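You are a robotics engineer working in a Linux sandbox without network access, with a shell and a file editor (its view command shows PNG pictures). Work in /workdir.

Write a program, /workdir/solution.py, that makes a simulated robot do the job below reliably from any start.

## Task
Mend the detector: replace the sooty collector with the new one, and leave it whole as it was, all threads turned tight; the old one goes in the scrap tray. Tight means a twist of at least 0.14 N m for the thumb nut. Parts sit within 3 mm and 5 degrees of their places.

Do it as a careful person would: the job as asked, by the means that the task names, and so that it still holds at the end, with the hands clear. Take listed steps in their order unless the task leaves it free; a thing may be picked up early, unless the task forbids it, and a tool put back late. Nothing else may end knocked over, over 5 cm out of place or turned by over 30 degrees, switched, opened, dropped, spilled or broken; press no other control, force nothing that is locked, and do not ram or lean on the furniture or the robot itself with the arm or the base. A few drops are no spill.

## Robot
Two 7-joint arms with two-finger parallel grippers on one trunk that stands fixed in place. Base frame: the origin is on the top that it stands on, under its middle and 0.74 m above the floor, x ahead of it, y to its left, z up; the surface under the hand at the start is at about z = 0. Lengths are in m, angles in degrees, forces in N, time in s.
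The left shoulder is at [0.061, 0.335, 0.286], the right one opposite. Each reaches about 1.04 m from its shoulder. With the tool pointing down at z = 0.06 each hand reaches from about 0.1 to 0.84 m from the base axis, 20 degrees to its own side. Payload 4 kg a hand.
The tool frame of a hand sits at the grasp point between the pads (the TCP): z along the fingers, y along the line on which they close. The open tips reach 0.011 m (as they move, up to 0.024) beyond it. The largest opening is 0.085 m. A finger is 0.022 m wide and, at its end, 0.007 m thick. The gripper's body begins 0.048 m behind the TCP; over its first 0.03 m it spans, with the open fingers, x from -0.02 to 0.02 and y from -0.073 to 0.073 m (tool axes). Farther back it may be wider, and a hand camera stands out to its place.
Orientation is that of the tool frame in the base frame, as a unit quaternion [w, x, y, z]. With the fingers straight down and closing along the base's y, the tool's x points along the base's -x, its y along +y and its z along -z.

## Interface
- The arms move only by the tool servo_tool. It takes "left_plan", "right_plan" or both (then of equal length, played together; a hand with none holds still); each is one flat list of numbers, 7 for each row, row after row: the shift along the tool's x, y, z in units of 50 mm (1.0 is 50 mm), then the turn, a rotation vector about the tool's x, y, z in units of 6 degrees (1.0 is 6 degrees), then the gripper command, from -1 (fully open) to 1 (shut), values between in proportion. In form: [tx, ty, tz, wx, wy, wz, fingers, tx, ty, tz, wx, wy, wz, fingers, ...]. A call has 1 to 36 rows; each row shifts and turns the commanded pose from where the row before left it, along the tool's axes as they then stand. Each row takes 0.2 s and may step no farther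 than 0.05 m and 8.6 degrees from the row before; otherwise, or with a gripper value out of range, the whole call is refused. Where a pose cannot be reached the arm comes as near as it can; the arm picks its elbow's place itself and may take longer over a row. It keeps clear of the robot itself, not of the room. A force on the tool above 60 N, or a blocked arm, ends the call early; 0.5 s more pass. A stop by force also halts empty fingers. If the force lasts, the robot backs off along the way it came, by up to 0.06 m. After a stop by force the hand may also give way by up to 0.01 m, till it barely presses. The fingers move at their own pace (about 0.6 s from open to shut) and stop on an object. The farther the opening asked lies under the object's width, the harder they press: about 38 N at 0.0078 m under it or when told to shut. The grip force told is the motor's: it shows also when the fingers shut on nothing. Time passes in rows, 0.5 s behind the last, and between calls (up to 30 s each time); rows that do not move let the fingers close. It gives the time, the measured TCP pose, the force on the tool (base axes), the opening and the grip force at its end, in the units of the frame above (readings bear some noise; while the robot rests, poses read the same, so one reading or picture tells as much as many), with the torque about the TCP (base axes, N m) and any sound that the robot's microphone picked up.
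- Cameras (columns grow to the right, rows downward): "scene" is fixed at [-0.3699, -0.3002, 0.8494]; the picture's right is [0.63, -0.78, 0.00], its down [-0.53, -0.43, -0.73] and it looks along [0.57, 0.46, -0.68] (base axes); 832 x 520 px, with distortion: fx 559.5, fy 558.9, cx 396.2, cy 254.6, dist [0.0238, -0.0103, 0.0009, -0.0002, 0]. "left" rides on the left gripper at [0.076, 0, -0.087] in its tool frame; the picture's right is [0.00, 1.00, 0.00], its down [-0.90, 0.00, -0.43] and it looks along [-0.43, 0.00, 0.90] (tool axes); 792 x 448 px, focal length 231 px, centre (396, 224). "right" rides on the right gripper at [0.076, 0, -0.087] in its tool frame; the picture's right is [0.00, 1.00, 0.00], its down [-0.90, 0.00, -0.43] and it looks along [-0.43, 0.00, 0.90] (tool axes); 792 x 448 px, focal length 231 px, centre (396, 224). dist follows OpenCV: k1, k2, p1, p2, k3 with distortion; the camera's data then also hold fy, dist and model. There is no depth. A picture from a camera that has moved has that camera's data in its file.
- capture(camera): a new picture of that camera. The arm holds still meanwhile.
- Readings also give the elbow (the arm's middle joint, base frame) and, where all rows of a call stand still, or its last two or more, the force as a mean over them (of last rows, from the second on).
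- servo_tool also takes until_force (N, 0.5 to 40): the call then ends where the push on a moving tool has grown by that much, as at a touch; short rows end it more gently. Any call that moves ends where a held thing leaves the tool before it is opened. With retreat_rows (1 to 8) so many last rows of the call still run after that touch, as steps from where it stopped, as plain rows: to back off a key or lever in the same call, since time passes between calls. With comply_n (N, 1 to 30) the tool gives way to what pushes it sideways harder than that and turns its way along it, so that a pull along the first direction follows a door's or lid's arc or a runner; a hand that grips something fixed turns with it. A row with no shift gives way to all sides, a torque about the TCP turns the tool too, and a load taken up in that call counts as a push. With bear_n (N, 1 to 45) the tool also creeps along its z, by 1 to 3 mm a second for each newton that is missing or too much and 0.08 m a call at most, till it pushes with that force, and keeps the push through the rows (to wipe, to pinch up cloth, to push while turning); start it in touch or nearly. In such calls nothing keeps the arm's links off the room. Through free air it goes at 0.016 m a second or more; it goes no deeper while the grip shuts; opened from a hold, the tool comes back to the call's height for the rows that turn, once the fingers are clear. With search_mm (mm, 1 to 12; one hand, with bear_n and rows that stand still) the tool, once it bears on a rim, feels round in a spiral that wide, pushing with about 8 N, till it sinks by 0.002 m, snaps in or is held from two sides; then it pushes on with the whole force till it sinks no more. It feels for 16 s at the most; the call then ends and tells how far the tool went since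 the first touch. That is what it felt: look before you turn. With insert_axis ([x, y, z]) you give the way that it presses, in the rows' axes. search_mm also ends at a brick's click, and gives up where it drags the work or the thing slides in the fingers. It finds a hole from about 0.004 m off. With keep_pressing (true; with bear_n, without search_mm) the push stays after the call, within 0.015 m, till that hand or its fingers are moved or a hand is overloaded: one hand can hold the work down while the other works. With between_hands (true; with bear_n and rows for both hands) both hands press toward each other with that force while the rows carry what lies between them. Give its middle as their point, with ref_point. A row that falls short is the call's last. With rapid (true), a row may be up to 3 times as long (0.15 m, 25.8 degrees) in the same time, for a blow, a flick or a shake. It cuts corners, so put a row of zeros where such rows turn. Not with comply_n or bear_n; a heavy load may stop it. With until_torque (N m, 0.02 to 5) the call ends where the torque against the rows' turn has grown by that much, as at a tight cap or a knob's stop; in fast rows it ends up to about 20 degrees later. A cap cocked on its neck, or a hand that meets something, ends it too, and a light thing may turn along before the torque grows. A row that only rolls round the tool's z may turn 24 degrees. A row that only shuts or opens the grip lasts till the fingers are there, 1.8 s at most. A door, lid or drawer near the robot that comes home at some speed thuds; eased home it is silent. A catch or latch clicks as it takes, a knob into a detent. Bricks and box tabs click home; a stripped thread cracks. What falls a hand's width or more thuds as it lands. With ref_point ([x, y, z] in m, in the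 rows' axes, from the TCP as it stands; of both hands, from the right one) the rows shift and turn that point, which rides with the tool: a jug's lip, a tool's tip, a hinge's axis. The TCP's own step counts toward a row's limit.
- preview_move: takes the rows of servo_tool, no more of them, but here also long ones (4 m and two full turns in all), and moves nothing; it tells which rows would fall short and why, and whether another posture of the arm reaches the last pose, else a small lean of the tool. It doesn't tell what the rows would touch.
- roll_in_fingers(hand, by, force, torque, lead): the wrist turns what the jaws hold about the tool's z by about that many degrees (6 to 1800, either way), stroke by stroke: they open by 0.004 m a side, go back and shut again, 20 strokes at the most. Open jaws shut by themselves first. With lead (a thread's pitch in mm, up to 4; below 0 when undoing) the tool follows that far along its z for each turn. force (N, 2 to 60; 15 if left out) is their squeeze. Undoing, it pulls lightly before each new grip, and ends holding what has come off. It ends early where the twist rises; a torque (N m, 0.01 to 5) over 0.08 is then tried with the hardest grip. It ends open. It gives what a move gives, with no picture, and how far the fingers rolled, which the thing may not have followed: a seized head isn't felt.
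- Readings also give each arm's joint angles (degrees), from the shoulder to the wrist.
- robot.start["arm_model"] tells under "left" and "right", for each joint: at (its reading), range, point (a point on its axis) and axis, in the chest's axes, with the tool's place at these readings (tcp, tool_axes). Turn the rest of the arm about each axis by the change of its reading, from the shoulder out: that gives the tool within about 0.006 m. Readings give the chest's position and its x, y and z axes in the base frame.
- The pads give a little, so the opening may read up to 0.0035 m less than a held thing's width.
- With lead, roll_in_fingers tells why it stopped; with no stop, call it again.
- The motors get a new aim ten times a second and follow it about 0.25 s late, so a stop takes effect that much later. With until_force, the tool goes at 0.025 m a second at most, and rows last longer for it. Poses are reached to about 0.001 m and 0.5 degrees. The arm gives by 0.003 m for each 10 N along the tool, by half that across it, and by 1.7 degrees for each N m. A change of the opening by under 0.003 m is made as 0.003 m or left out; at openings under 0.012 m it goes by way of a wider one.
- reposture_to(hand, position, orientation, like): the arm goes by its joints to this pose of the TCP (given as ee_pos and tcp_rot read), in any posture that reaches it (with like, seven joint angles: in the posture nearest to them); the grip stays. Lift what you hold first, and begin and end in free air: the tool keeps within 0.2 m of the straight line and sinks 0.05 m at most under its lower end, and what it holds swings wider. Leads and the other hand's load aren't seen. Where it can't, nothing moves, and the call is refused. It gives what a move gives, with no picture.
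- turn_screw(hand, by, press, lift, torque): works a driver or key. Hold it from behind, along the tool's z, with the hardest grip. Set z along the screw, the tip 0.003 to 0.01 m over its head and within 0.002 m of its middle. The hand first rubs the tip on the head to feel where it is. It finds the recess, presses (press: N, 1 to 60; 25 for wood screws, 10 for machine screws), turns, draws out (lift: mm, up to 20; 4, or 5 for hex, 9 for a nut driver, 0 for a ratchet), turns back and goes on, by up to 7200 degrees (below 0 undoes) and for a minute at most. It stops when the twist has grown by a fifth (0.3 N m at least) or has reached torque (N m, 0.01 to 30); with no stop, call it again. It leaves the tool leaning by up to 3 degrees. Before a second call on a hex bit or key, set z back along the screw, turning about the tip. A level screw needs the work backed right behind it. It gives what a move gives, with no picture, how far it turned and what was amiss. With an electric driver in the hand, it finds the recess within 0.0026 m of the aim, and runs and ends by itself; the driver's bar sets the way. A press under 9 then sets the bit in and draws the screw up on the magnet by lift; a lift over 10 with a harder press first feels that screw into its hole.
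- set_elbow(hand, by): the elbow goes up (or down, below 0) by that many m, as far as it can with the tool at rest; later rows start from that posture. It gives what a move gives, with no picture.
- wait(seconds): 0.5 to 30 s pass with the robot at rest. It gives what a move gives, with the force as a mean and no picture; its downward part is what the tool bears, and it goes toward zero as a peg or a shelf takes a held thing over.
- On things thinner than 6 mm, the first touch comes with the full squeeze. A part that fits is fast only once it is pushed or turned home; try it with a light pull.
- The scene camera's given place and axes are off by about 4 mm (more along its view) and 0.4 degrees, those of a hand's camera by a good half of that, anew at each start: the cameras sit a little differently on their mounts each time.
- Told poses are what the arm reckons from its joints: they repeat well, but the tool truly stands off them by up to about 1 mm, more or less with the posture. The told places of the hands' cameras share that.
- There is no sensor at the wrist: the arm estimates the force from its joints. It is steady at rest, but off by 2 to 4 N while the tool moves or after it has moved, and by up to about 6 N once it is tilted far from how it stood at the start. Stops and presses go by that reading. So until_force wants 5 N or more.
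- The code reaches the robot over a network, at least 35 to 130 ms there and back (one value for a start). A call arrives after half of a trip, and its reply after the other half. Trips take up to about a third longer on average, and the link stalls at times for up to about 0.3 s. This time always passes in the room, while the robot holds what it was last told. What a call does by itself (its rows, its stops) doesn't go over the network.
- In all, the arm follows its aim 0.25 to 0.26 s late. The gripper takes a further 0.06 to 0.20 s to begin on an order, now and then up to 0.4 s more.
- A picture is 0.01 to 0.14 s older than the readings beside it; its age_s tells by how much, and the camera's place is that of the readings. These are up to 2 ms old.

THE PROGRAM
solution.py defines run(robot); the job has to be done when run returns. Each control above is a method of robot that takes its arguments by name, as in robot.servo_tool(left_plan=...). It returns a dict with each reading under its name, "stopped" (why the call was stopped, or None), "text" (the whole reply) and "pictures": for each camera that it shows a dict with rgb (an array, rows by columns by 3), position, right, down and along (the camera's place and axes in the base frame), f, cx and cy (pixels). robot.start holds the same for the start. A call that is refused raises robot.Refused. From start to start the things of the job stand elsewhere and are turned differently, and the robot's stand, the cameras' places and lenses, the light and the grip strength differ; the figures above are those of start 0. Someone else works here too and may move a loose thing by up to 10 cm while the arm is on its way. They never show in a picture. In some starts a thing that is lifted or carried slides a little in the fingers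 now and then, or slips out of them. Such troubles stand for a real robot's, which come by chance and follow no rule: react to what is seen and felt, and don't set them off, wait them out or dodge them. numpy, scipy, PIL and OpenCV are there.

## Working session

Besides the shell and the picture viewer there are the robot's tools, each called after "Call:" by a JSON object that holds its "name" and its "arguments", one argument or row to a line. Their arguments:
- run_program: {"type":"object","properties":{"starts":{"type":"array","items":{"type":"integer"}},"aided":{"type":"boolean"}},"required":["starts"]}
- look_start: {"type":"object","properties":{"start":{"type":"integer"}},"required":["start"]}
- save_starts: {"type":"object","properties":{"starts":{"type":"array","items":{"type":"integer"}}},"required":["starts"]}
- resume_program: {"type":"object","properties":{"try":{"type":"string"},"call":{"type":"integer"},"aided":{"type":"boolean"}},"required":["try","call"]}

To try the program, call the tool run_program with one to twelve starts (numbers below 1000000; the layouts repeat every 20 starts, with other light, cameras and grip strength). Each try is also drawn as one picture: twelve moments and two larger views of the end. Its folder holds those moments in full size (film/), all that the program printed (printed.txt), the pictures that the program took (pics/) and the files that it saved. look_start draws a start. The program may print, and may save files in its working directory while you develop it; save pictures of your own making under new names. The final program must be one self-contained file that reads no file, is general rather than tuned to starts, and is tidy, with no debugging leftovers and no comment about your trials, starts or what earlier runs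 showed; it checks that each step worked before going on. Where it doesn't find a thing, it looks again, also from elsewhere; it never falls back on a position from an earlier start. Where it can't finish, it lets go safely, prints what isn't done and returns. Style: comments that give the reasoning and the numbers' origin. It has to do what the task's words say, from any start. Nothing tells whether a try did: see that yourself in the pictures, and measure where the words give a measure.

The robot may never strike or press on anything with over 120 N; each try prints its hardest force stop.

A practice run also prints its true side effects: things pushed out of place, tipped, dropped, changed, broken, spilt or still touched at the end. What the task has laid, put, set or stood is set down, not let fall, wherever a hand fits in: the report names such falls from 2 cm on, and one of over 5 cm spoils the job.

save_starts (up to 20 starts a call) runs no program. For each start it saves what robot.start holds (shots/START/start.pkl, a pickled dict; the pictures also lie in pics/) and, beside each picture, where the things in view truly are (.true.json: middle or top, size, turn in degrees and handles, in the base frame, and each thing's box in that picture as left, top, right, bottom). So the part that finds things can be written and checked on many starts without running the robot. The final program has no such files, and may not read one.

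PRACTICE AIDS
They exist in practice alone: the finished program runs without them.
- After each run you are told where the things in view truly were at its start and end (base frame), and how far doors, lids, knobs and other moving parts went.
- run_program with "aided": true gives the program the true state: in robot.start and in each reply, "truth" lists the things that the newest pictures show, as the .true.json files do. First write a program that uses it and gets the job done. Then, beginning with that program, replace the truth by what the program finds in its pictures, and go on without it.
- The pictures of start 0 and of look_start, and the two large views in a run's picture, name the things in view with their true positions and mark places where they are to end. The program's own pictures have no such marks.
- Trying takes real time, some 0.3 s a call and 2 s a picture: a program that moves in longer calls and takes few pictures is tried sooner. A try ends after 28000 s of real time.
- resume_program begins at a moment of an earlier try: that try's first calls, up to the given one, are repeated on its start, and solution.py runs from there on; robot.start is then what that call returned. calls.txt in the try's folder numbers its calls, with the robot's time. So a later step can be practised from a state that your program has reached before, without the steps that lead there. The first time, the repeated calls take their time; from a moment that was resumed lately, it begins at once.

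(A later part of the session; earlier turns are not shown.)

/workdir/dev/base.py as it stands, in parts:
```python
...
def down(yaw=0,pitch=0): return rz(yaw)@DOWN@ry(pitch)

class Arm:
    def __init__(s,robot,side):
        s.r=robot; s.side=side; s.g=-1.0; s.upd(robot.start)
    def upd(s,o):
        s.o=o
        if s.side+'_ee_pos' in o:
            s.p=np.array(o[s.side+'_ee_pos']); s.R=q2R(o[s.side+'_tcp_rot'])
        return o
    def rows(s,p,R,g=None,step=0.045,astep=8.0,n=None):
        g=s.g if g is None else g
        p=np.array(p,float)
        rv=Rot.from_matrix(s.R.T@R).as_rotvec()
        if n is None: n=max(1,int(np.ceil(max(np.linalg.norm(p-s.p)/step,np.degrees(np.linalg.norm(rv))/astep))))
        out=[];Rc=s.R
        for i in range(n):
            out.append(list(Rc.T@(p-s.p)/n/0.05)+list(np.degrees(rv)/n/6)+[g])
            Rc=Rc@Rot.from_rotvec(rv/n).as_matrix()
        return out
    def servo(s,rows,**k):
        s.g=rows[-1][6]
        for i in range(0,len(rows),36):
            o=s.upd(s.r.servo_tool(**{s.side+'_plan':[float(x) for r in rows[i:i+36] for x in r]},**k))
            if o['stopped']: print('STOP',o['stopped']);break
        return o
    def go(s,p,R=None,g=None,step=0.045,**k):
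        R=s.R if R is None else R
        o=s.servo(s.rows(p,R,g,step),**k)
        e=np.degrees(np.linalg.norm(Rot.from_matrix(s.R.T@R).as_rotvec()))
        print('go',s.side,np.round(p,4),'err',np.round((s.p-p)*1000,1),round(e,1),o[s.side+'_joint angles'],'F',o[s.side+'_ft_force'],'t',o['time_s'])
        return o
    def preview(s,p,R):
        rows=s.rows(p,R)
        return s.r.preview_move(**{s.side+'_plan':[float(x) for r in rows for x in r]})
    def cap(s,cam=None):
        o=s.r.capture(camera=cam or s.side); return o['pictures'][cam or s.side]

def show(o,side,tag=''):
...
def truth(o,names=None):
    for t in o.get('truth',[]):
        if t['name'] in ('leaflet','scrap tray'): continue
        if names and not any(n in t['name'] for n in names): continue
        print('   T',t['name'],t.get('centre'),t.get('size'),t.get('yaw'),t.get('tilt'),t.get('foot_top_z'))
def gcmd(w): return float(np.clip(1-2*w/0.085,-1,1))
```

View /tmp/b.png

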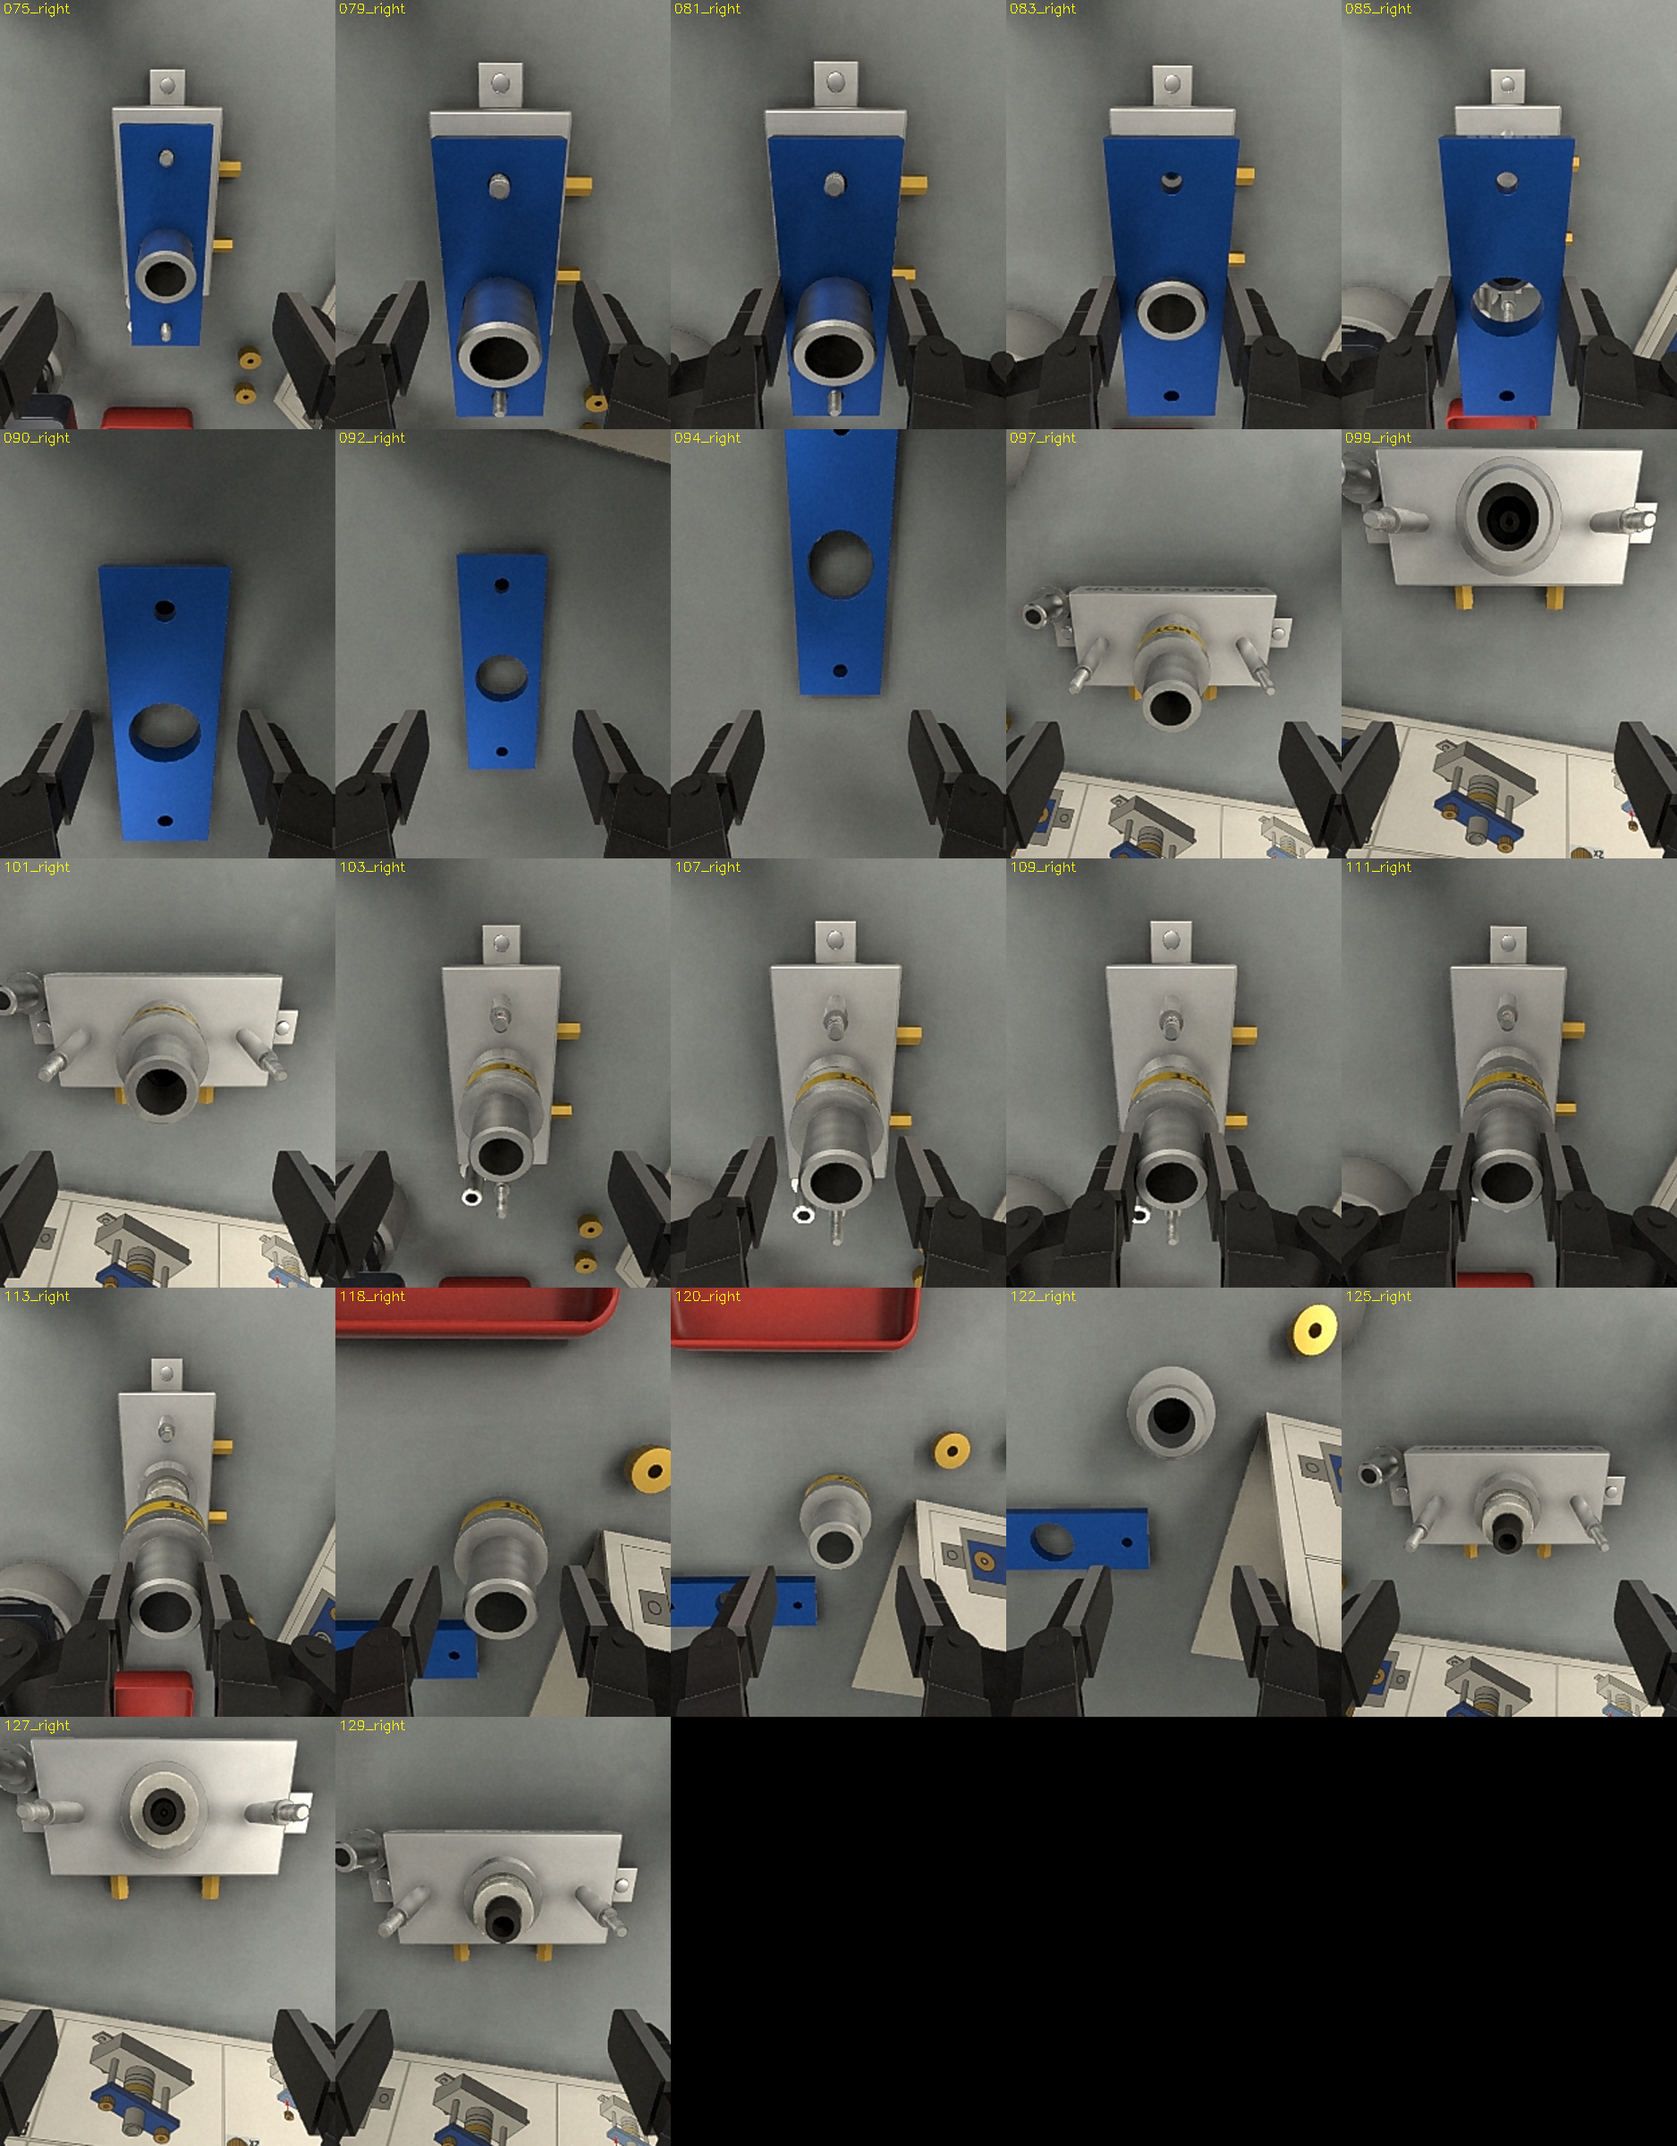

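View /tmp/a.png

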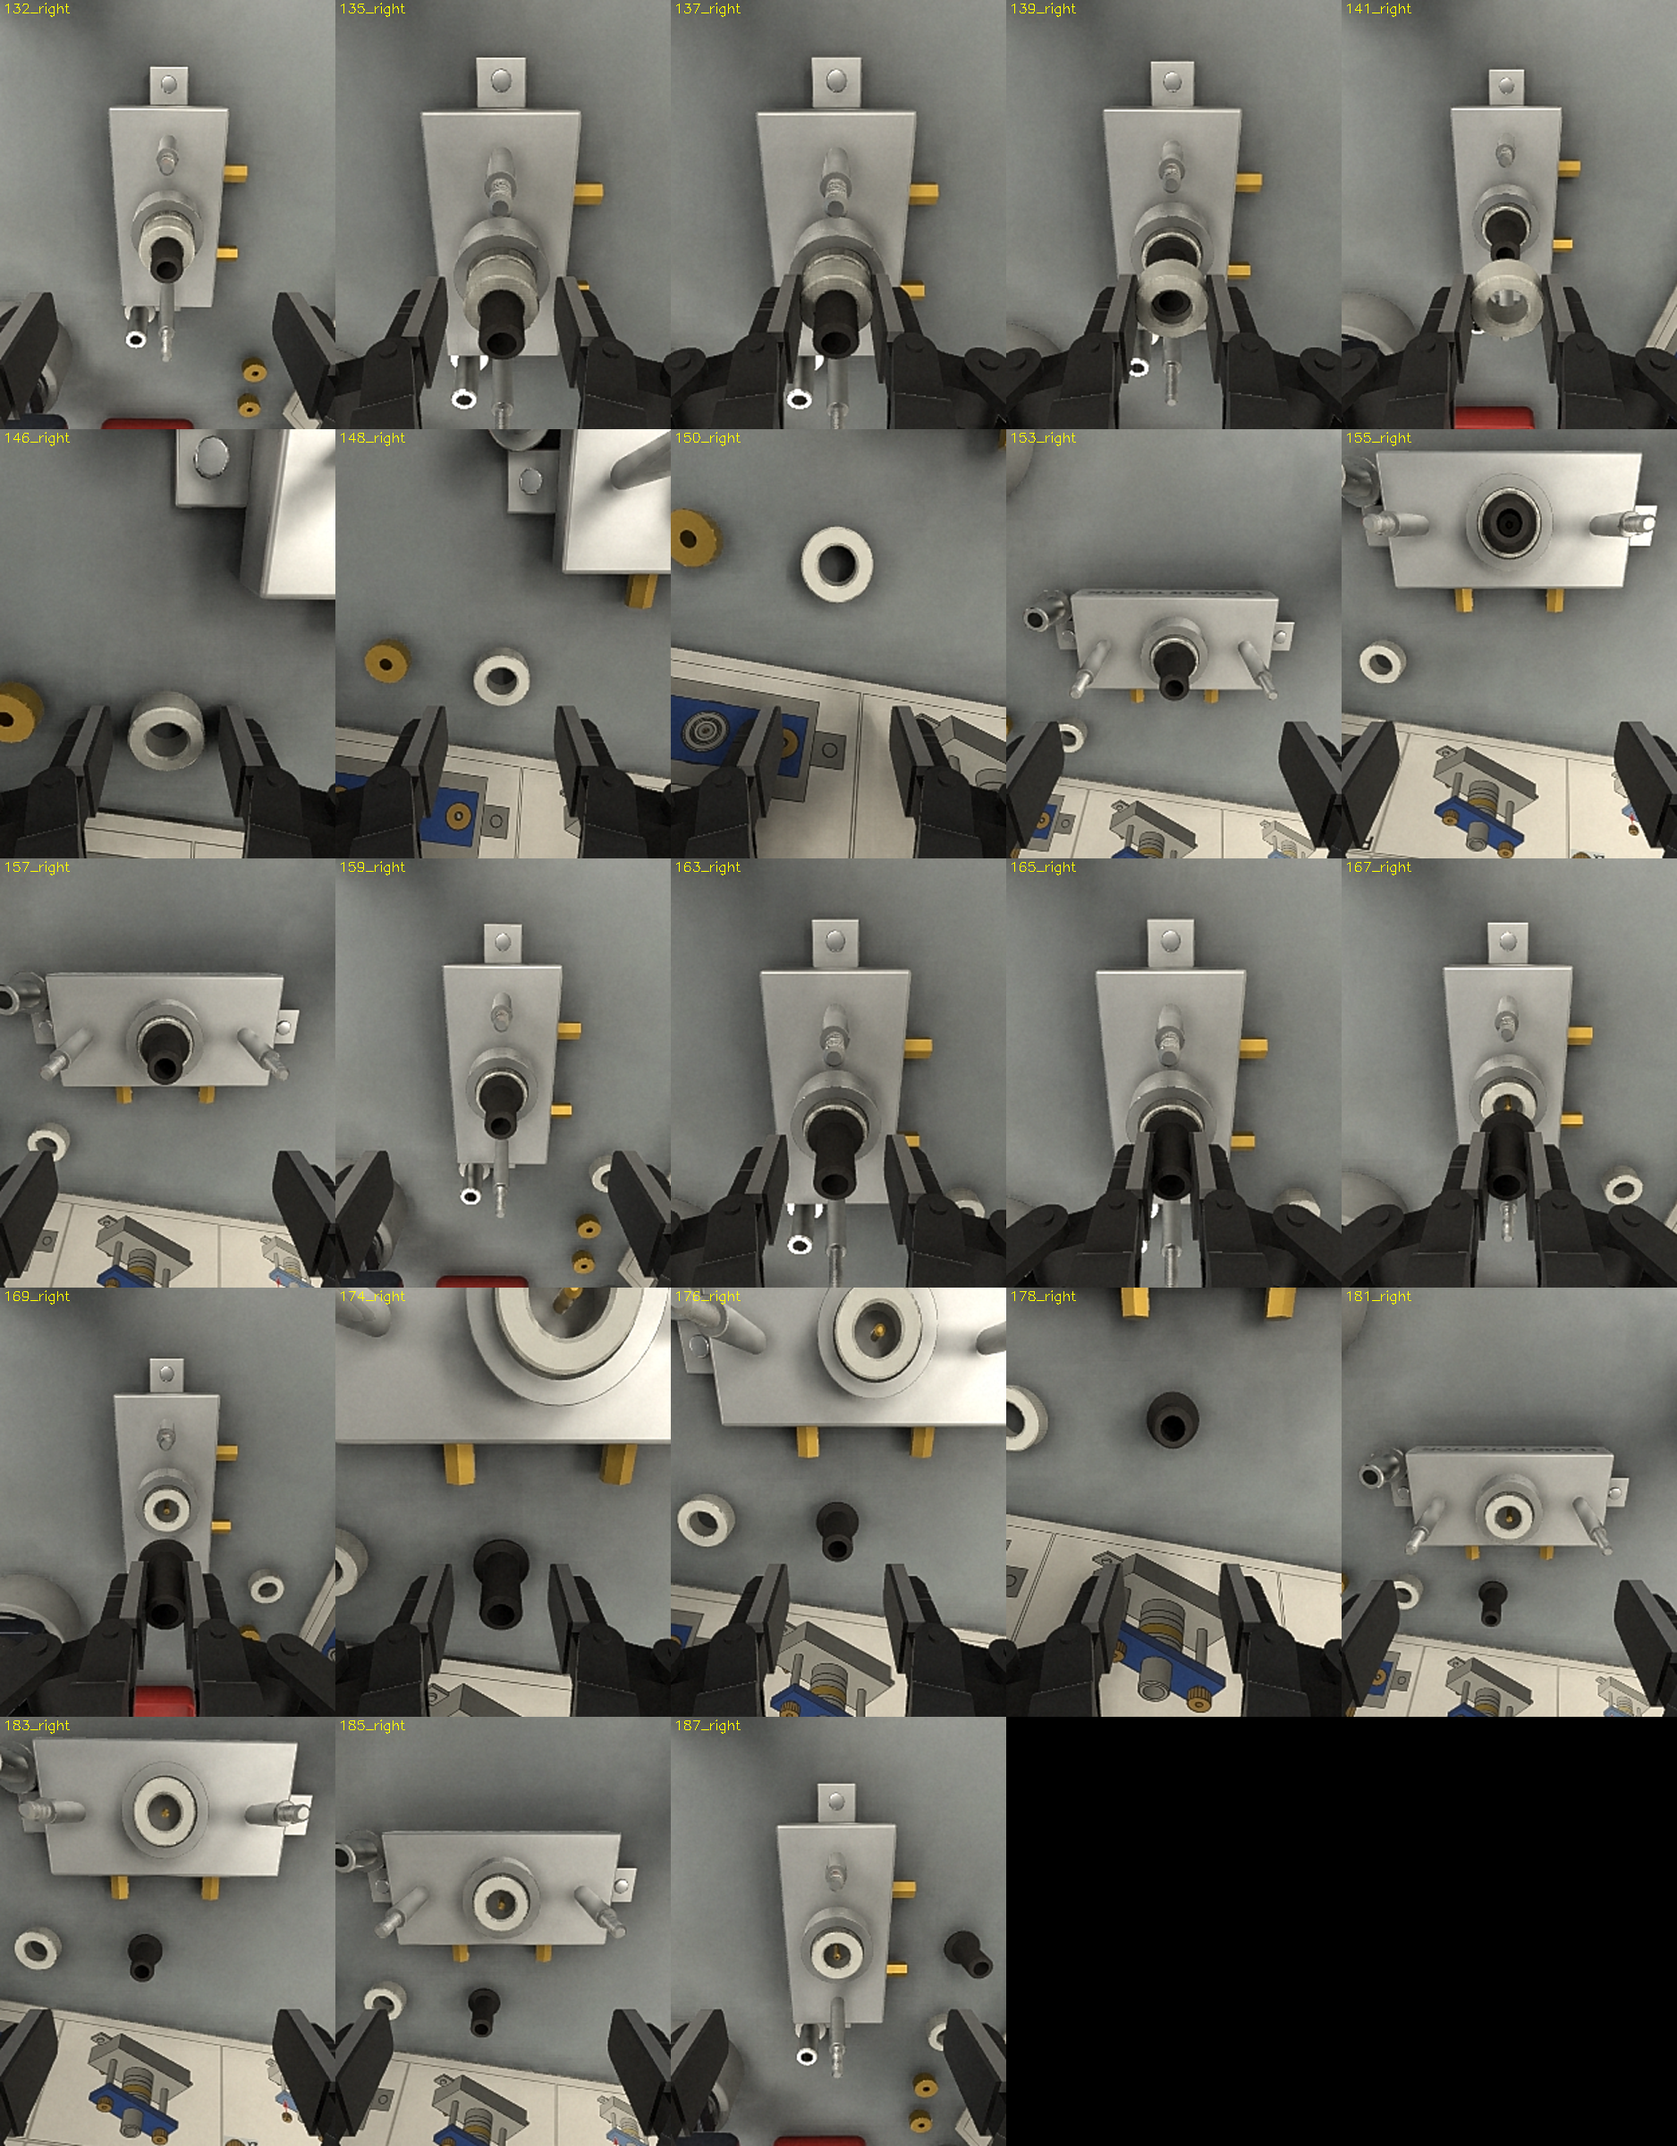

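```bash
cd /workdir; tail -1 runs/008_start0/calls.txt; cat > dev/e7.py <<'EOF'
def run(robot):
    A=Arm(robot,'right'); A.g=-1
    c=np.array([0.138,0.135])
    def rel(d,n=1,hold=0):
        p0=A.p.copy(); R0=A.R
        A.servo([list(A.R.T@np.array(d)/1000/0.05/n)+[0,0,0,A.g]]*n+[[0]*6+[A.g]]*hold)
        print('rel',d,n,'moved',np.round((A.p-p0)*1000,1),np.round(np.degrees(Rot.from_matrix(A.R@R0.T).as_rotvec()),2),'at',A.p)
    for d in ([0,0,0],[0.3,0,0],[0.3,0,0],[0.3,0,0],[-0.5,0,0],[0,0.5,0],[0,-1,0],[0,2,0],[0,-2,0],[0,0,3],[0,0,-3],[0,0,10],[0,0,-10],[0,0,10],[0,0,-10]): rel(d)
    for d in ([0,0,30],[0,0,-30],[0,0,30],[0,0,-30]): rel(d,10)
    for d in ([0,0,30],[0,0,-30]): rel(d,2,5)
    p0=A.p.copy(); A.upd(robot.wait(seconds=2)); print('wait',(A.p-p0)*1000)
    for k in range(3):
        A.go([0.16,0.1,0.16],down(-60))
        for i in range(5): A.go([*c,0.135],down(-90))
EOF
cat dev/base.py dev/e7.py > solution.py
```

```text
167 598.3 s capture
```

Call:
{"name": "resume_program", "arguments": {
  "try": "runs/008_start0",
  "call": 167,
  "aided": true
}}

```text
start 0: the program ran to its end; ended at 646 s after 40 calls; force stops 0; side effects: none; picture: runs/009_start0/film.png
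truly, at the start (base frame, m): new collector middle [0.115, 0.047, 0.022], turned -99.0 degrees; detector chimney middle [0.138, 0.135, 0.083], turned -90.0 degrees; clamp plate middle [0.138, 0.135, 0.085], turned -90.0 degrees; thumb nut middle [0.138, 0.185, 0.097], turned -90.0 degrees; thumb nut middle [0.138, 0.085, 0.097], turned -90.0 degrees; scrap tray top [0.118, -0.165, 0.004], turned -90.0 degrees; leaflet middle [0.392, 0.1, 0.133], turned -102.0 degrees; scrap tray middle [0.118, -0.165, 0.013], turned -90.0 degrees
truly, at the end (base frame, m): insulator ring middle [0.138, 0.135, 0.049], turned -90.0 degrees; new collector middle [0.115, 0.047, 0.022], turned -99.0 degrees; insulator ring middle [0.23, 0.041, 0.007], turned 2.0 degrees; detector chimney middle [0.26, -0.14, 0.033], turned 0.0 degrees; clamp plate middle [0.34, -0.219, 0.005], turned -90.0 degrees; thumb nut middle [0.22, -0.019, 0.007], turned -45.0 degrees; thumb nut middle [0.221, -0.069, 0.007], turned -45.0 degrees; sooty collector middle [0.23, 0.12, 0.022], turned 0.0 degrees; scrap tray top [0.118, -0.165, 0.004], turned -90.0 degrees; leaflet middle [0.394, 0.101, 0.133], turned -102.0 degrees; scrap tray middle [0.118, -0.165, 0.013], turned -90.0 degrees
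 0, -30] 10 moved [  0.1   0.7 -29.9] [-0.16  0.   -0.  ] at [0.1387 0.1347 0.1383]
rel [0, 0, 30] 2 moved [-0.2 -0.6 30.2] [ 0.24 -0.08  0.  ] at [0.1385 0.1341 0.1685]
rel [0, 0, -30] 2 moved [  0.4   0.1 -29.9] [0. 0. 0.] at [0.1389 0.1342 0.1386]
wait [ 0.   0.  -0.1]
go right [0.16 0.1  0.16] err [-0.2  0.   0.3] 0.3 [55.7, 30.8, -31.1, 99.6, 18.9, 54.8, 26.1] F [0.1, 0.3, 2.1] t 628.4
go right [0.138 0.135 0.135] err [0.4 0.5 0. ] 0.7 [66.1, 34.8, -21.6, 95.3, 14.9, 53.0, -3.9] F [1.0, 0.0, 2.5] t 629.9
go right [0.138 0.135 0.135] err [-0.5 -0.8 -0.1] 0.4 [66.2, 34.5, -21.7, 95.9, 15.3, 52.5, -3.4] F [0.0, 0.2, 0.6] t 630.7
go right [0.138 0.135 0.135] err [-0.7  0.7 -0.3] 0.2 [66.3, 34.7, -21.6, 95.5, 15.2, 52.7, -3.9] F [1.1, 0.6, 0.4] t 631.5
go right [0.138 0.135 0.135] err [ 0.7 -0.6  0.3] 0.3 [66.4, 34.6, -21.5, 95.4, 15.4, 53.1, -3.6] F [0.8, -1.0, -0.7] t 632.4
go right [0.138 0.135 0.135] err [0.  0.4 0.6] 0.3 [66.5, 34.7, -21.5, 95.3, 15.4, 53.1, -3.7] F [1.6, -0.4, -0.8] t 633.2
go right [0.16 0.1  0.16] err [-0.3 -0.2 -1. ] 0.4 [55.4, 30.9, -31.3, 99.7, 18.8, 54.4, 25.9] F [1.0, 0.4, 0.4] t 634.7
go right [0.138 0.135 0.135] err [-0.2 -0.3  0.8] 0.2 [66.3, 34.7, -21.7, 95.3, 15.3, 53.1, -3.9] F [0.3, 0.9, 1.1] t 636.1
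go right [0.138 0.135 0.135] err [ 0.3  0.  -0.5] 0.2 [66.2, 34.8, -21.7, 95.4, 15.3, 52.9, -3.9] F [0.1, 1.1, 0.3] t 636.9
go right [0.138 0.135 0.135] err [ 0.4 -0.1 -0.4] 0.4 [66.1, 34.8, -21.8, 95.4, 15.4, 53.0, -3.4] F [-0.5, 0.6, 0.6] t 637.8
go right [0.138 0.135 0.135] err [-0.8  0.1  0.6] 0.4 [66.2, 34.4, -21.7, 95.9, 15.3, 52.3, -3.9] F [-0.3, 0.0, 1.0] t 638.6
go right [0.138 0.135 0.135] err [ 1.2 -0.1  0.5] 0.3 [66.0, 34.4, -21.8, 95.9, 15.3, 52.3, -3.7] F [0.1, 0.2, 0.7] t 639.4
go right [0.16 0.1  0.16] err [-1.   0.4  0. ] 0.4 [55.7, 31.2, -31.4, 99.0, 18.9, 55.4, 25.8] F [-0.6, 1.5, 0.7] t 640.9
go right [0.138 0.135 0.135] err [ 0.5 -0.4 -1. ] 0.4 [66.5, 34.8, -21.6, 95.5, 15.7, 52.8, -4.3] F [1.9, 0.9, 1.7] t 642.4
go right [0.138 0.135 0.135] err [-0.3  0.1  0.4] 0.0 [66.1, 34.6, -21.9, 95.5, 15.4, 52.8, -3.9] F [0.4, 0.6, 0.2] t 643.3
go right [0.138 0.135 0.135] err [-0.3  0.2  0.7] 0.1 [66.2, 34.6, -21.9, 95.6, 15.4, 52.8, -4.0] F [1.1, 0.9, 0.2] t 644.1
go right [0.138 0.135 0.135] err [ 1.3  0.1 -0.6] 0.2 [66.0, 34.7, -21.8, 95.6, 15.5, 52.6, -3.8] F [1.0, 0.0, -0.8] t 644.9
go right [0.138 0.135 0.135] err [-0.4  0.1 -0.3] 0.1 [66.2, 34.7, -21.8, 95.6, 15.5, 52.6, -4.0] F [1.4, -0.4, -0.8] t 645.8
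```

```bash
cat /workdir/runs/009*/printed.txt | cut -c1-150
```

```text
rel [0, 0, 0] 1 moved [0.3 0.  0. ] [0. 0. 0.] at [0.1381 0.1348 0.1385]
rel [0.3, 0, 0] 1 moved [-0.1  0.   0. ] [0. 0. 0.] at [0.138  0.1348 0.1385]
rel [0.3, 0, 0] 1 moved [0. 0. 0.] [0. 0. 0.] at [0.138  0.1348 0.1385]
rel [0.3, 0, 0] 1 moved [ 1.8 -0.1  0.2] [0. 0. 0.] at [0.1398 0.1347 0.1387]
rel [-0.5, 0, 0] 1 moved [-1.8  0.1 -0.3] [0. 0. 0.] at [0.138  0.1348 0.1384]
rel [0, 0.5, 0] 1 moved [0.1 0.  0.1] [0. 0. 0.] at [0.1381 0.1348 0.1385]
rel [0, -1, 0] 1 moved [ 0.8 -0.8 -0.1] [0. 0. 0.] at [0.1389 0.134  0.1384]
rel [0, 2, 0] 1 moved [-0.8  2.2  0.1] [0. 0. 0.] at [0.1381 0.1362 0.1385]
rel [0, -2, 0] 1 moved [ 0.7 -2.3 -0.1] [0. 0. 0.] at [0.1388 0.1339 0.1384]
rel [0, 0, 3] 1 moved [0.  0.3 3.4] [0. 0. 0.] at [0.1388 0.1342 0.1418]
rel [0, 0, -3] 1 moved [-0.1 -0.2 -3. ] [0. 0. 0.] at [0.1387 0.134  0.1388]
rel [0, 0, 10] 1 moved [-0.7  0.2  9.7] [0. 0. 0.] at [0.138  0.1342 0.1485]
rel [0, 0, -10] 1 moved [ 0.6  0.3 -9.9] [-0.16  0.    0.08] at [0.1386 0.1345 0.1386]
rel [0, 0, 10] 1 moved [ 0.1 -0.5  9.8] [ 0.16 -0.   -0.08] at [0.1387 0.134  0.1484]
rel [0, 0, -10] 1 moved [ -0.1   0.9 -10.1] [-0.16  0.    0.08] at [0.1386 0.1349 0.1383]
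rel [0, 0, 30] 10 moved [ 0.3 -0.6 30.8] [ 0.16 -0.   -0.08] at [0.1389 0.1343 0.1691]
rel [0, 0, -30] 10 moved [ -0.9   0.  -30.3] [0. 0. 0.] at [0.138  0.1343 0.1388]
rel [0, 0, 30] 10 moved [ 0.6 -0.3 29.4] [0. 0. 0.] at [0.1386 0.134  0.1682]
rel [0, 0, -30] 10 moved [  0.1   0.7 -29.9] [-0.16  0.   -0.  ] at [0.1387 0.1347 0.1383]
rel [0, 0, 30] 2 moved [-0.2 -0.6 30.2] [ 0.24 -0.08  0.  ] at [0.1385 0.1341 0.1685]
rel [0, 0, -30] 2 moved [  0.4   0.1 -29.9] [0. 0. 0.] at [0.1389 0.1342 0.1386]
wait [ 0.   0.  -0.1]
go right [0.16 0.1  0.16] err [-0.2  0.   0.3] 0.3 [55.7, 30.8, -31.1, 99.6, 18.9, 54.8, 26.1] F [0.1, 0.3, 2.1] t 628.4
go right [0.138 0.135 0.135] err [0.4 0.5 0. ] 0.7 [66.1, 34.8, -21.6, 95.3, 14.9, 53.0, -3.9] F [1.0, 0.0, 2.5] t 629.9
go right [0.138 0.135 0.135] err [-0.5 -0.8 -0.1] 0.4 [66.2, 34.5, -21.7, 95.9, 15.3, 52.5, -3.4] F [0.0, 0.2, 0.6] t 630.7
go right [0.138 0.135 0.135] err [-0.7  0.7 -0.3] 0.2 [66.3, 34.7, -21.6, 95.5, 15.2, 52.7, -3.9] F [1.1, 0.6, 0.4] t 631.5
go right [0.138 0.135 0.135] err [ 0.7 -0.6  0.3] 0.3 [66.4, 34.6, -21.5, 95.4, 15.4, 53.1, -3.6] F [0.8, -1.0, -0.7] t 632.4
go right [0.138 0.135 0.135] err [0.  0.4 0.6] 0.3 [66.5, 34.7, -21.5, 95.3, 15.4, 53.1, -3.7] F [1.6, -0.4, -0.8] t 633.2
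go right [0.16 0.1  0.16] err [-0.3 -0.2 -1. ] 0.4 [55.4, 30.9, -31.3, 99.7, 18.8, 54.4, 25.9] F [1.0, 0.4, 0.4] t 634.7
go right [0.138 0.135 0.135] err [-0.2 -0.3  0.8] 0.2 [66.3, 34.7, -21.7, 95.3, 15.3, 53.1, -3.9] F [0.3, 0.9, 1.1] t 636.1
go right [0.138 0.135 0.135] err [ 0.3  0.  -0.5] 0.2 [66.2, 34.8, -21.7, 95.4, 15.3, 52.9, -3.9] F [0.1, 1.1, 0.3] t 636.9
go right [0.138 0.135 0.135] err [ 0.4 -0.1 -0.4] 0.4 [66.1, 34.8, -21.8, 95.4, 15.4, 53.0, -3.4] F [-0.5, 0.6, 0.6] t 637.8
go right [0.138 0.135 0.135] err [-0.8  0.1  0.6] 0.4 [66.2, 34.4, -21.7, 95.9, 15.3, 52.3, -3.9] F [-0.3, 0.0, 1.0] t 638.6
go right [0.138 0.135 0.135] err [ 1.2 -0.1  0.5] 0.3 [66.0, 34.4, -21.8, 95.9, 15.3, 52.3, -3.7] F [0.1, 0.2, 0.7] t 639.4
go right [0.16 0.1  0.16] err [-1.   0.4  0. ] 0.4 [55.7, 31.2, -31.4, 99.0, 18.9, 55.4, 25.8] F [-0.6, 1.5, 0.7] t 640.9
go right [0.138 0.135 0.135] err [ 0.5 -0.4 -1. ] 0.4 [66.5, 34.8, -21.6, 95.5, 15.7, 52.8, -4.3] F [1.9, 0.9, 1.7] t 642.4
go right [0.138 0.135 0.135] err [-0.3  0.1  0.4] 0.0 [66.1, 34.6, -21.9, 95.5, 15.4, 52.8, -3.9] F [0.4, 0.6, 0.2] t 643.3
go right [0.138 0.135 0.135] err [-0.3  0.2  0.7] 0.1 [66.2, 34.6, -21.9, 95.6, 15.4, 52.8, -4.0] F [1.1, 0.9, 0.2] t 644.1
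go right [0.138 0.135 0.135] err [ 1.3  0.1 -0.6] 0.2 [66.0, 34.7, -21.8, 95.6, 15.5, 52.6, -3.8] F [1.0, 0.0, -0.8] t 644.9
go right [0.138 0.135 0.135] err [-0.4  0.1 -0.3] 0.1 [66.2, 34.7, -21.8, 95.6, 15.5, 52.6, -4.0] F [1.4, -0.4, -0.8] t 645.8
```

```bash
cd /workdir; python3 - <<'EOF'
s=open('dev/base.py').read()
s=s.replace("s.g=-1.0; s.upd(robot.start)","s.g=-1.0; s.upd(robot.start); s.sync()\n    def sync(s): s.cp=s.p.copy(); s.cR=s.R.copy()")
a=s.index("    def rows("); b=s.index("    def preview(")
s=s[:a]+'''    def rows(s,p,R,g=None,step=0.045,astep=8.0,n=None):
        g=s.g if g is None else g
        p=np.array(p,float)
        rv=Rot.from_matrix(s.cR.T@R).as_rotvec()
        if n is None: n=max(1,int(np.ceil(max(np.linalg.norm(p-s.cp)/step,np.degrees(np.linalg.norm(rv))/astep))))
        out=[];Rc=s.cR
        for i in range(n):
            out.append(list(Rc.T@(p-s.cp)/n/0.05)+list(np.degrees(rv)/n/6)+[g])
            Rc=Rc@Rot.from_rotvec(rv/n).as_matrix()
        return out
    def servo(s,rows,**k):
        s.g=rows[-1][6]
        for i in range(0,len(rows),36):
            o=s.upd(s.r.servo_tool(**{s.side+'_plan':[float(x) for r in rows[i:i+36] for x in r]},**k))
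            for r in rows[i:i+36]:
                s.cp=s.cp+s.cR@np.array(r[:3])*0.05; s.cR=s.cR@Rot.from_rotvec(np.radians(np.array(r[3:6])*6)).as_matrix()
            if o['stopped'] or 'bear_n' in k:
                d=s.cR[:,2]; s.cp=s.cp+d*(d@(s.p-s.cp))
                if np.linalg.norm(s.cp-s.p)>0.004 or np.linalg.norm(Rot.from_matrix(s.R.T@s.cR).as_rotvec())>0.04: s.sync()
                break
        return o
    def go(s,p,R=None,g=None,step=0.045,quiet=False,astep=8.0,**k):
        R=s.cR if R is None else R
        o=s.servo(s.rows(p,R,g,step,astep),**k)
        e=np.degrees(np.linalg.norm(Rot.from_matrix(s.R.T@R).as_rotvec()))
        if not quiet: print('go',np.round(p,4),'err',np.round((s.p-p)*1000,1),round(e,1),'F',o[s.side+'_ft_force'],'t',o['time_s'],(o['stopped'] or '')[:60])
        return o
'''+s[b:]
open('dev/base.py','w').write(s)
EOF
cat > dev/e8.py <<'EOF'
def run(robot):
    A=Arm(robot,'right'); A.g=-1
    c=np.array([0.138,0.135])
    def grip(g):
        A.servo([[0]*6+[g]])
    def T(n,k=0): return [t for t in A.o['truth'] if n in t['name']]
    def pick(x,y,z,w,yaw,h):
        A.go([*A.cp[:2],h],quiet=1); A.go([x,y,h],down(yaw),g=gcmd(w),quiet=1); A.go([x,y,z+0.02],quiet=1); A.go([x,y,z],step=0.01); grip(1); A.go([x,y,h],quiet=1); A.cap()
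        A.go([*c,h],down(-90),quiet=1); A.cap()
    def tests(name,ztop,zseat,offs):
        for d in offs+[(0,0)]:
            xy=c+np.array(d)/1000
            A.go([*xy,ztop],quiet=1)
            t=min(T(name),key=lambda t:np.linalg.norm(np.array(t['centre'])-A.p)); p0=A.p.copy()
            o=A.go([*xy,zseat-0.004],step=0.003,until_force=8,quiet=1)
            t2=min(T(name),key=lambda t:np.linalg.norm(np.array(t['centre'])-A.p))
            print(name,d,'from',p0,t['centre'],'to',A.p,'dz',round((A.p[2]-zseat)*1000,1),t2['centre'],t2['tilt'],o['right_ft_force'],o['right_opening'])
            if d!=(0,0): A.go([*xy,ztop],step=0.01,quiet=1)
    offs=[(0,1),(0,-1),(0,2),(0,-2),(2,0),(-2,0),(0,3),(0,-3)]
    pick(0.23,0.12,0.046,0.04,0,0.16); tests('sooty',0.108,0.094,offs); grip(gcmd(0.04)); truth(A.o,['sooty'])
    pick(0.23,0.0405,0.026,0.045,0,0.15); tests('insul',0.123,0.085,offs); grip(gcmd(0.045)); truth(A.o,['insul'])
    pick(0.26,-0.14,0.068,0.05,0,0.18); tests('chimney',0.165,0.118,offs); grip(gcmd(0.05)); truth(A.o,['chimney'])
    pick(0.34,-0.219,0.026,0.06,-90,0.16); tests('plate',0.148,0.106,offs); grip(gcmd(0.06)); truth(A.o,['plate'])
    A.go([*c,0.16]); A.cap(); truth(A.o)
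EOF
cat dev/base.py dev/e8.py > solution.py
```

```text
(no output)
```

Call:
{"name": "resume_program", "arguments": {
  "try": "runs/008_start0",
  "call": 167,
  "aided": true
}}

```text
start 0: the program ran to its end; ended at 807 s after 146 calls; force stops 0; side effects: none; picture: runs/010_start0/film.png
truly, at the start (base frame, m): new collector middle [0.115, 0.047, 0.022], turned -99.0 degrees; detector chimney middle [0.138, 0.135, 0.083], turned -90.0 degrees; clamp plate middle [0.138, 0.135, 0.085], turned -90.0 degrees; thumb nut middle [0.138, 0.185, 0.097], turned -90.0 degrees; thumb nut middle [0.138, 0.085, 0.097], turned -90.0 degrees; scrap tray top [0.118, -0.165, 0.004], turned -90.0 degrees; leaflet middle [0.392, 0.1, 0.133], turned -102.0 degrees; scrap tray middle [0.118, -0.165, 0.013], turned -90.0 degrees
truly, at the end (base frame, m): new collector middle [0.115, 0.047, 0.022], turned -99.0 degrees; insulator ring middle [0.138, 0.134, 0.066], turned -87.0 degrees; detector chimney middle [0.138, 0.134, 0.083], turned -89.0 degrees; clamp plate middle [0.345, -0.222, 0.005], turned -97.0 degrees; thumb nut middle [0.22, -0.019, 0.007], turned -45.0 degrees; thumb nut middle [0.221, -0.069, 0.007], turned -45.0 degrees; sooty collector middle [0.138, 0.134, 0.07], turned -97.0 degrees; scrap tray top [0.118, -0.165, 0.004], turned -90.0 degrees; leaflet middle [0.394, 0.101, 0.133], turned -102.0 degrees; scrap tray middle [0.118, -0.165, 0.013], turned -90.0 degrees
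 0.1407] dz 22.7 [0.138, 0.132, 0.107] 3 [1.6, 1.9, 0.5] 0.028
chimney (0, 0) from [0.1377 0.1346 0.1642] [0.138, 0.134, 0.13] to [0.1389 0.1352 0.14  ] dz 22.0 [0.139, 0.135, 0.106] 2 [1.8, 0.3, -2.1] 0.028
   T detector chimney [0.138, 0.134, 0.083] [0.044, 0.044, 0.066] -89.0 0 [0.05, 0.116]
go [ 0.34  -0.219  0.026] err [ 0.  -0.1 -0.9] 0.4 F [0.8, 0.5, -0.7] t 768.7 
plate (0, 1) from [0.1366 0.1354 0.1461] [0.345, -0.222, 0.005] to [0.1366 0.1354 0.1399] dz 33.9 [0.345, -0.222, 0.005] 0 [0.6, -0.9, 2.3] 0.0
plate (0, -1) from [0.137  0.1333 0.1483] [0.345, -0.222, 0.005] to [0.1364 0.1335 0.1399] dz 33.9 [0.345, -0.222, 0.005] 0 [1.5, 1.2, 1.9] 0.0
plate (0, 2) from [0.137  0.1365 0.148 ] [0.345, -0.222, 0.005] to [0.1364 0.1363 0.1397] dz 33.7 [0.345, -0.222, 0.005] 0 [0.1, 0.6, 1.9] 0.0
plate (0, -2) from [0.1372 0.133  0.1476] [0.345, -0.222, 0.005] to [0.1361 0.1325 0.1399] dz 33.9 [0.345, -0.222, 0.005] 0 [1.1, 1.5, 2.5] 0.0
plate (2, 0) from [0.1388 0.1338 0.1478] [0.345, -0.222, 0.005] to [0.1387 0.1343 0.14  ] dz 34.0 [0.345, -0.222, 0.005] 0 [1.4, -0.2, 2.7] 0.0
plate (-2, 0) from [0.1345 0.1337 0.1479] [0.345, -0.222, 0.005] to [0.1347 0.1341 0.1397] dz 33.7 [0.345, -0.222, 0.005] 0 [1.4, 1.9, 0.6] 0.0
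plate (0, 3) from [0.1364 0.1371 0.148 ] [0.345, -0.222, 0.005] to [0.1364 0.1365 0.14  ] dz 34.0 [0.345, -0.222, 0.005] 0 [2.4, 0.4, 1.4] 0.0
plate (0, -3) from [0.137  0.1313 0.1477] [0.345, -0.222, 0.005] to [0.1363 0.1315 0.1399] dz 33.9 [0.345, -0.222, 0.005] 0 [2.8, -0.4, 2.6] 0.0
plate (0, 0) from [0.137  0.134  0.1481] [0.345, -0.222, 0.005] to [0.1364 0.134  0.14  ] dz 34.0 [0.345, -0.222, 0.005] 0 [0.5, -0.2, 3.1] 0.0
   T clamp plate [0.345, -0.222, 0.005] [0.128, 0.042, 0.01] -97.0 0 [0.0, 0.01]
go [0.138 0.135 0.16 ] err [-1.3 -0.6  0.3] 0.3 F [0.2, 1.2, -1.4] t 807.2 
   T insulator ring [0.138, 0.134, 0.049] [0.03, 0.029, 0.014] -92.0 0 [0.042, 0.056]
   T new collector [0.115, 0.047, 0.022] [0.026, 0.025, 0.044] -99.0 0 [0.0, 0.044]
   T insulator ring [0.138, 0.134, 0.066] [0.03, 0.029, 0.014] -87.0 0 [0.059, 0.073]
   T detector chimney [0.138, 0.134, 0.083] [0.044, 0.044, 0.066] -89.0 0 [0.05, 0.116]
   T clamp plate [0.345, -0.222, 0.005] [0.128, 0.042, 0.01] -97.0 0 [0.0, 0.01]
   T thumb nut [0.22, -0.019, 0.007] [0.022, 0.022, 0.014] -45.0 0 [0.0, 0.014]
   T thumb nut [0.221, -0.069, 0.007] [0.022, 0.022, 0.014] -45.0 0 [0.0, 0.014]
   T sooty collector [0.138, 0.134, 0.07] [0.026, 0.025, 0.044] -97.0 0 [0.048, 0.092]
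```

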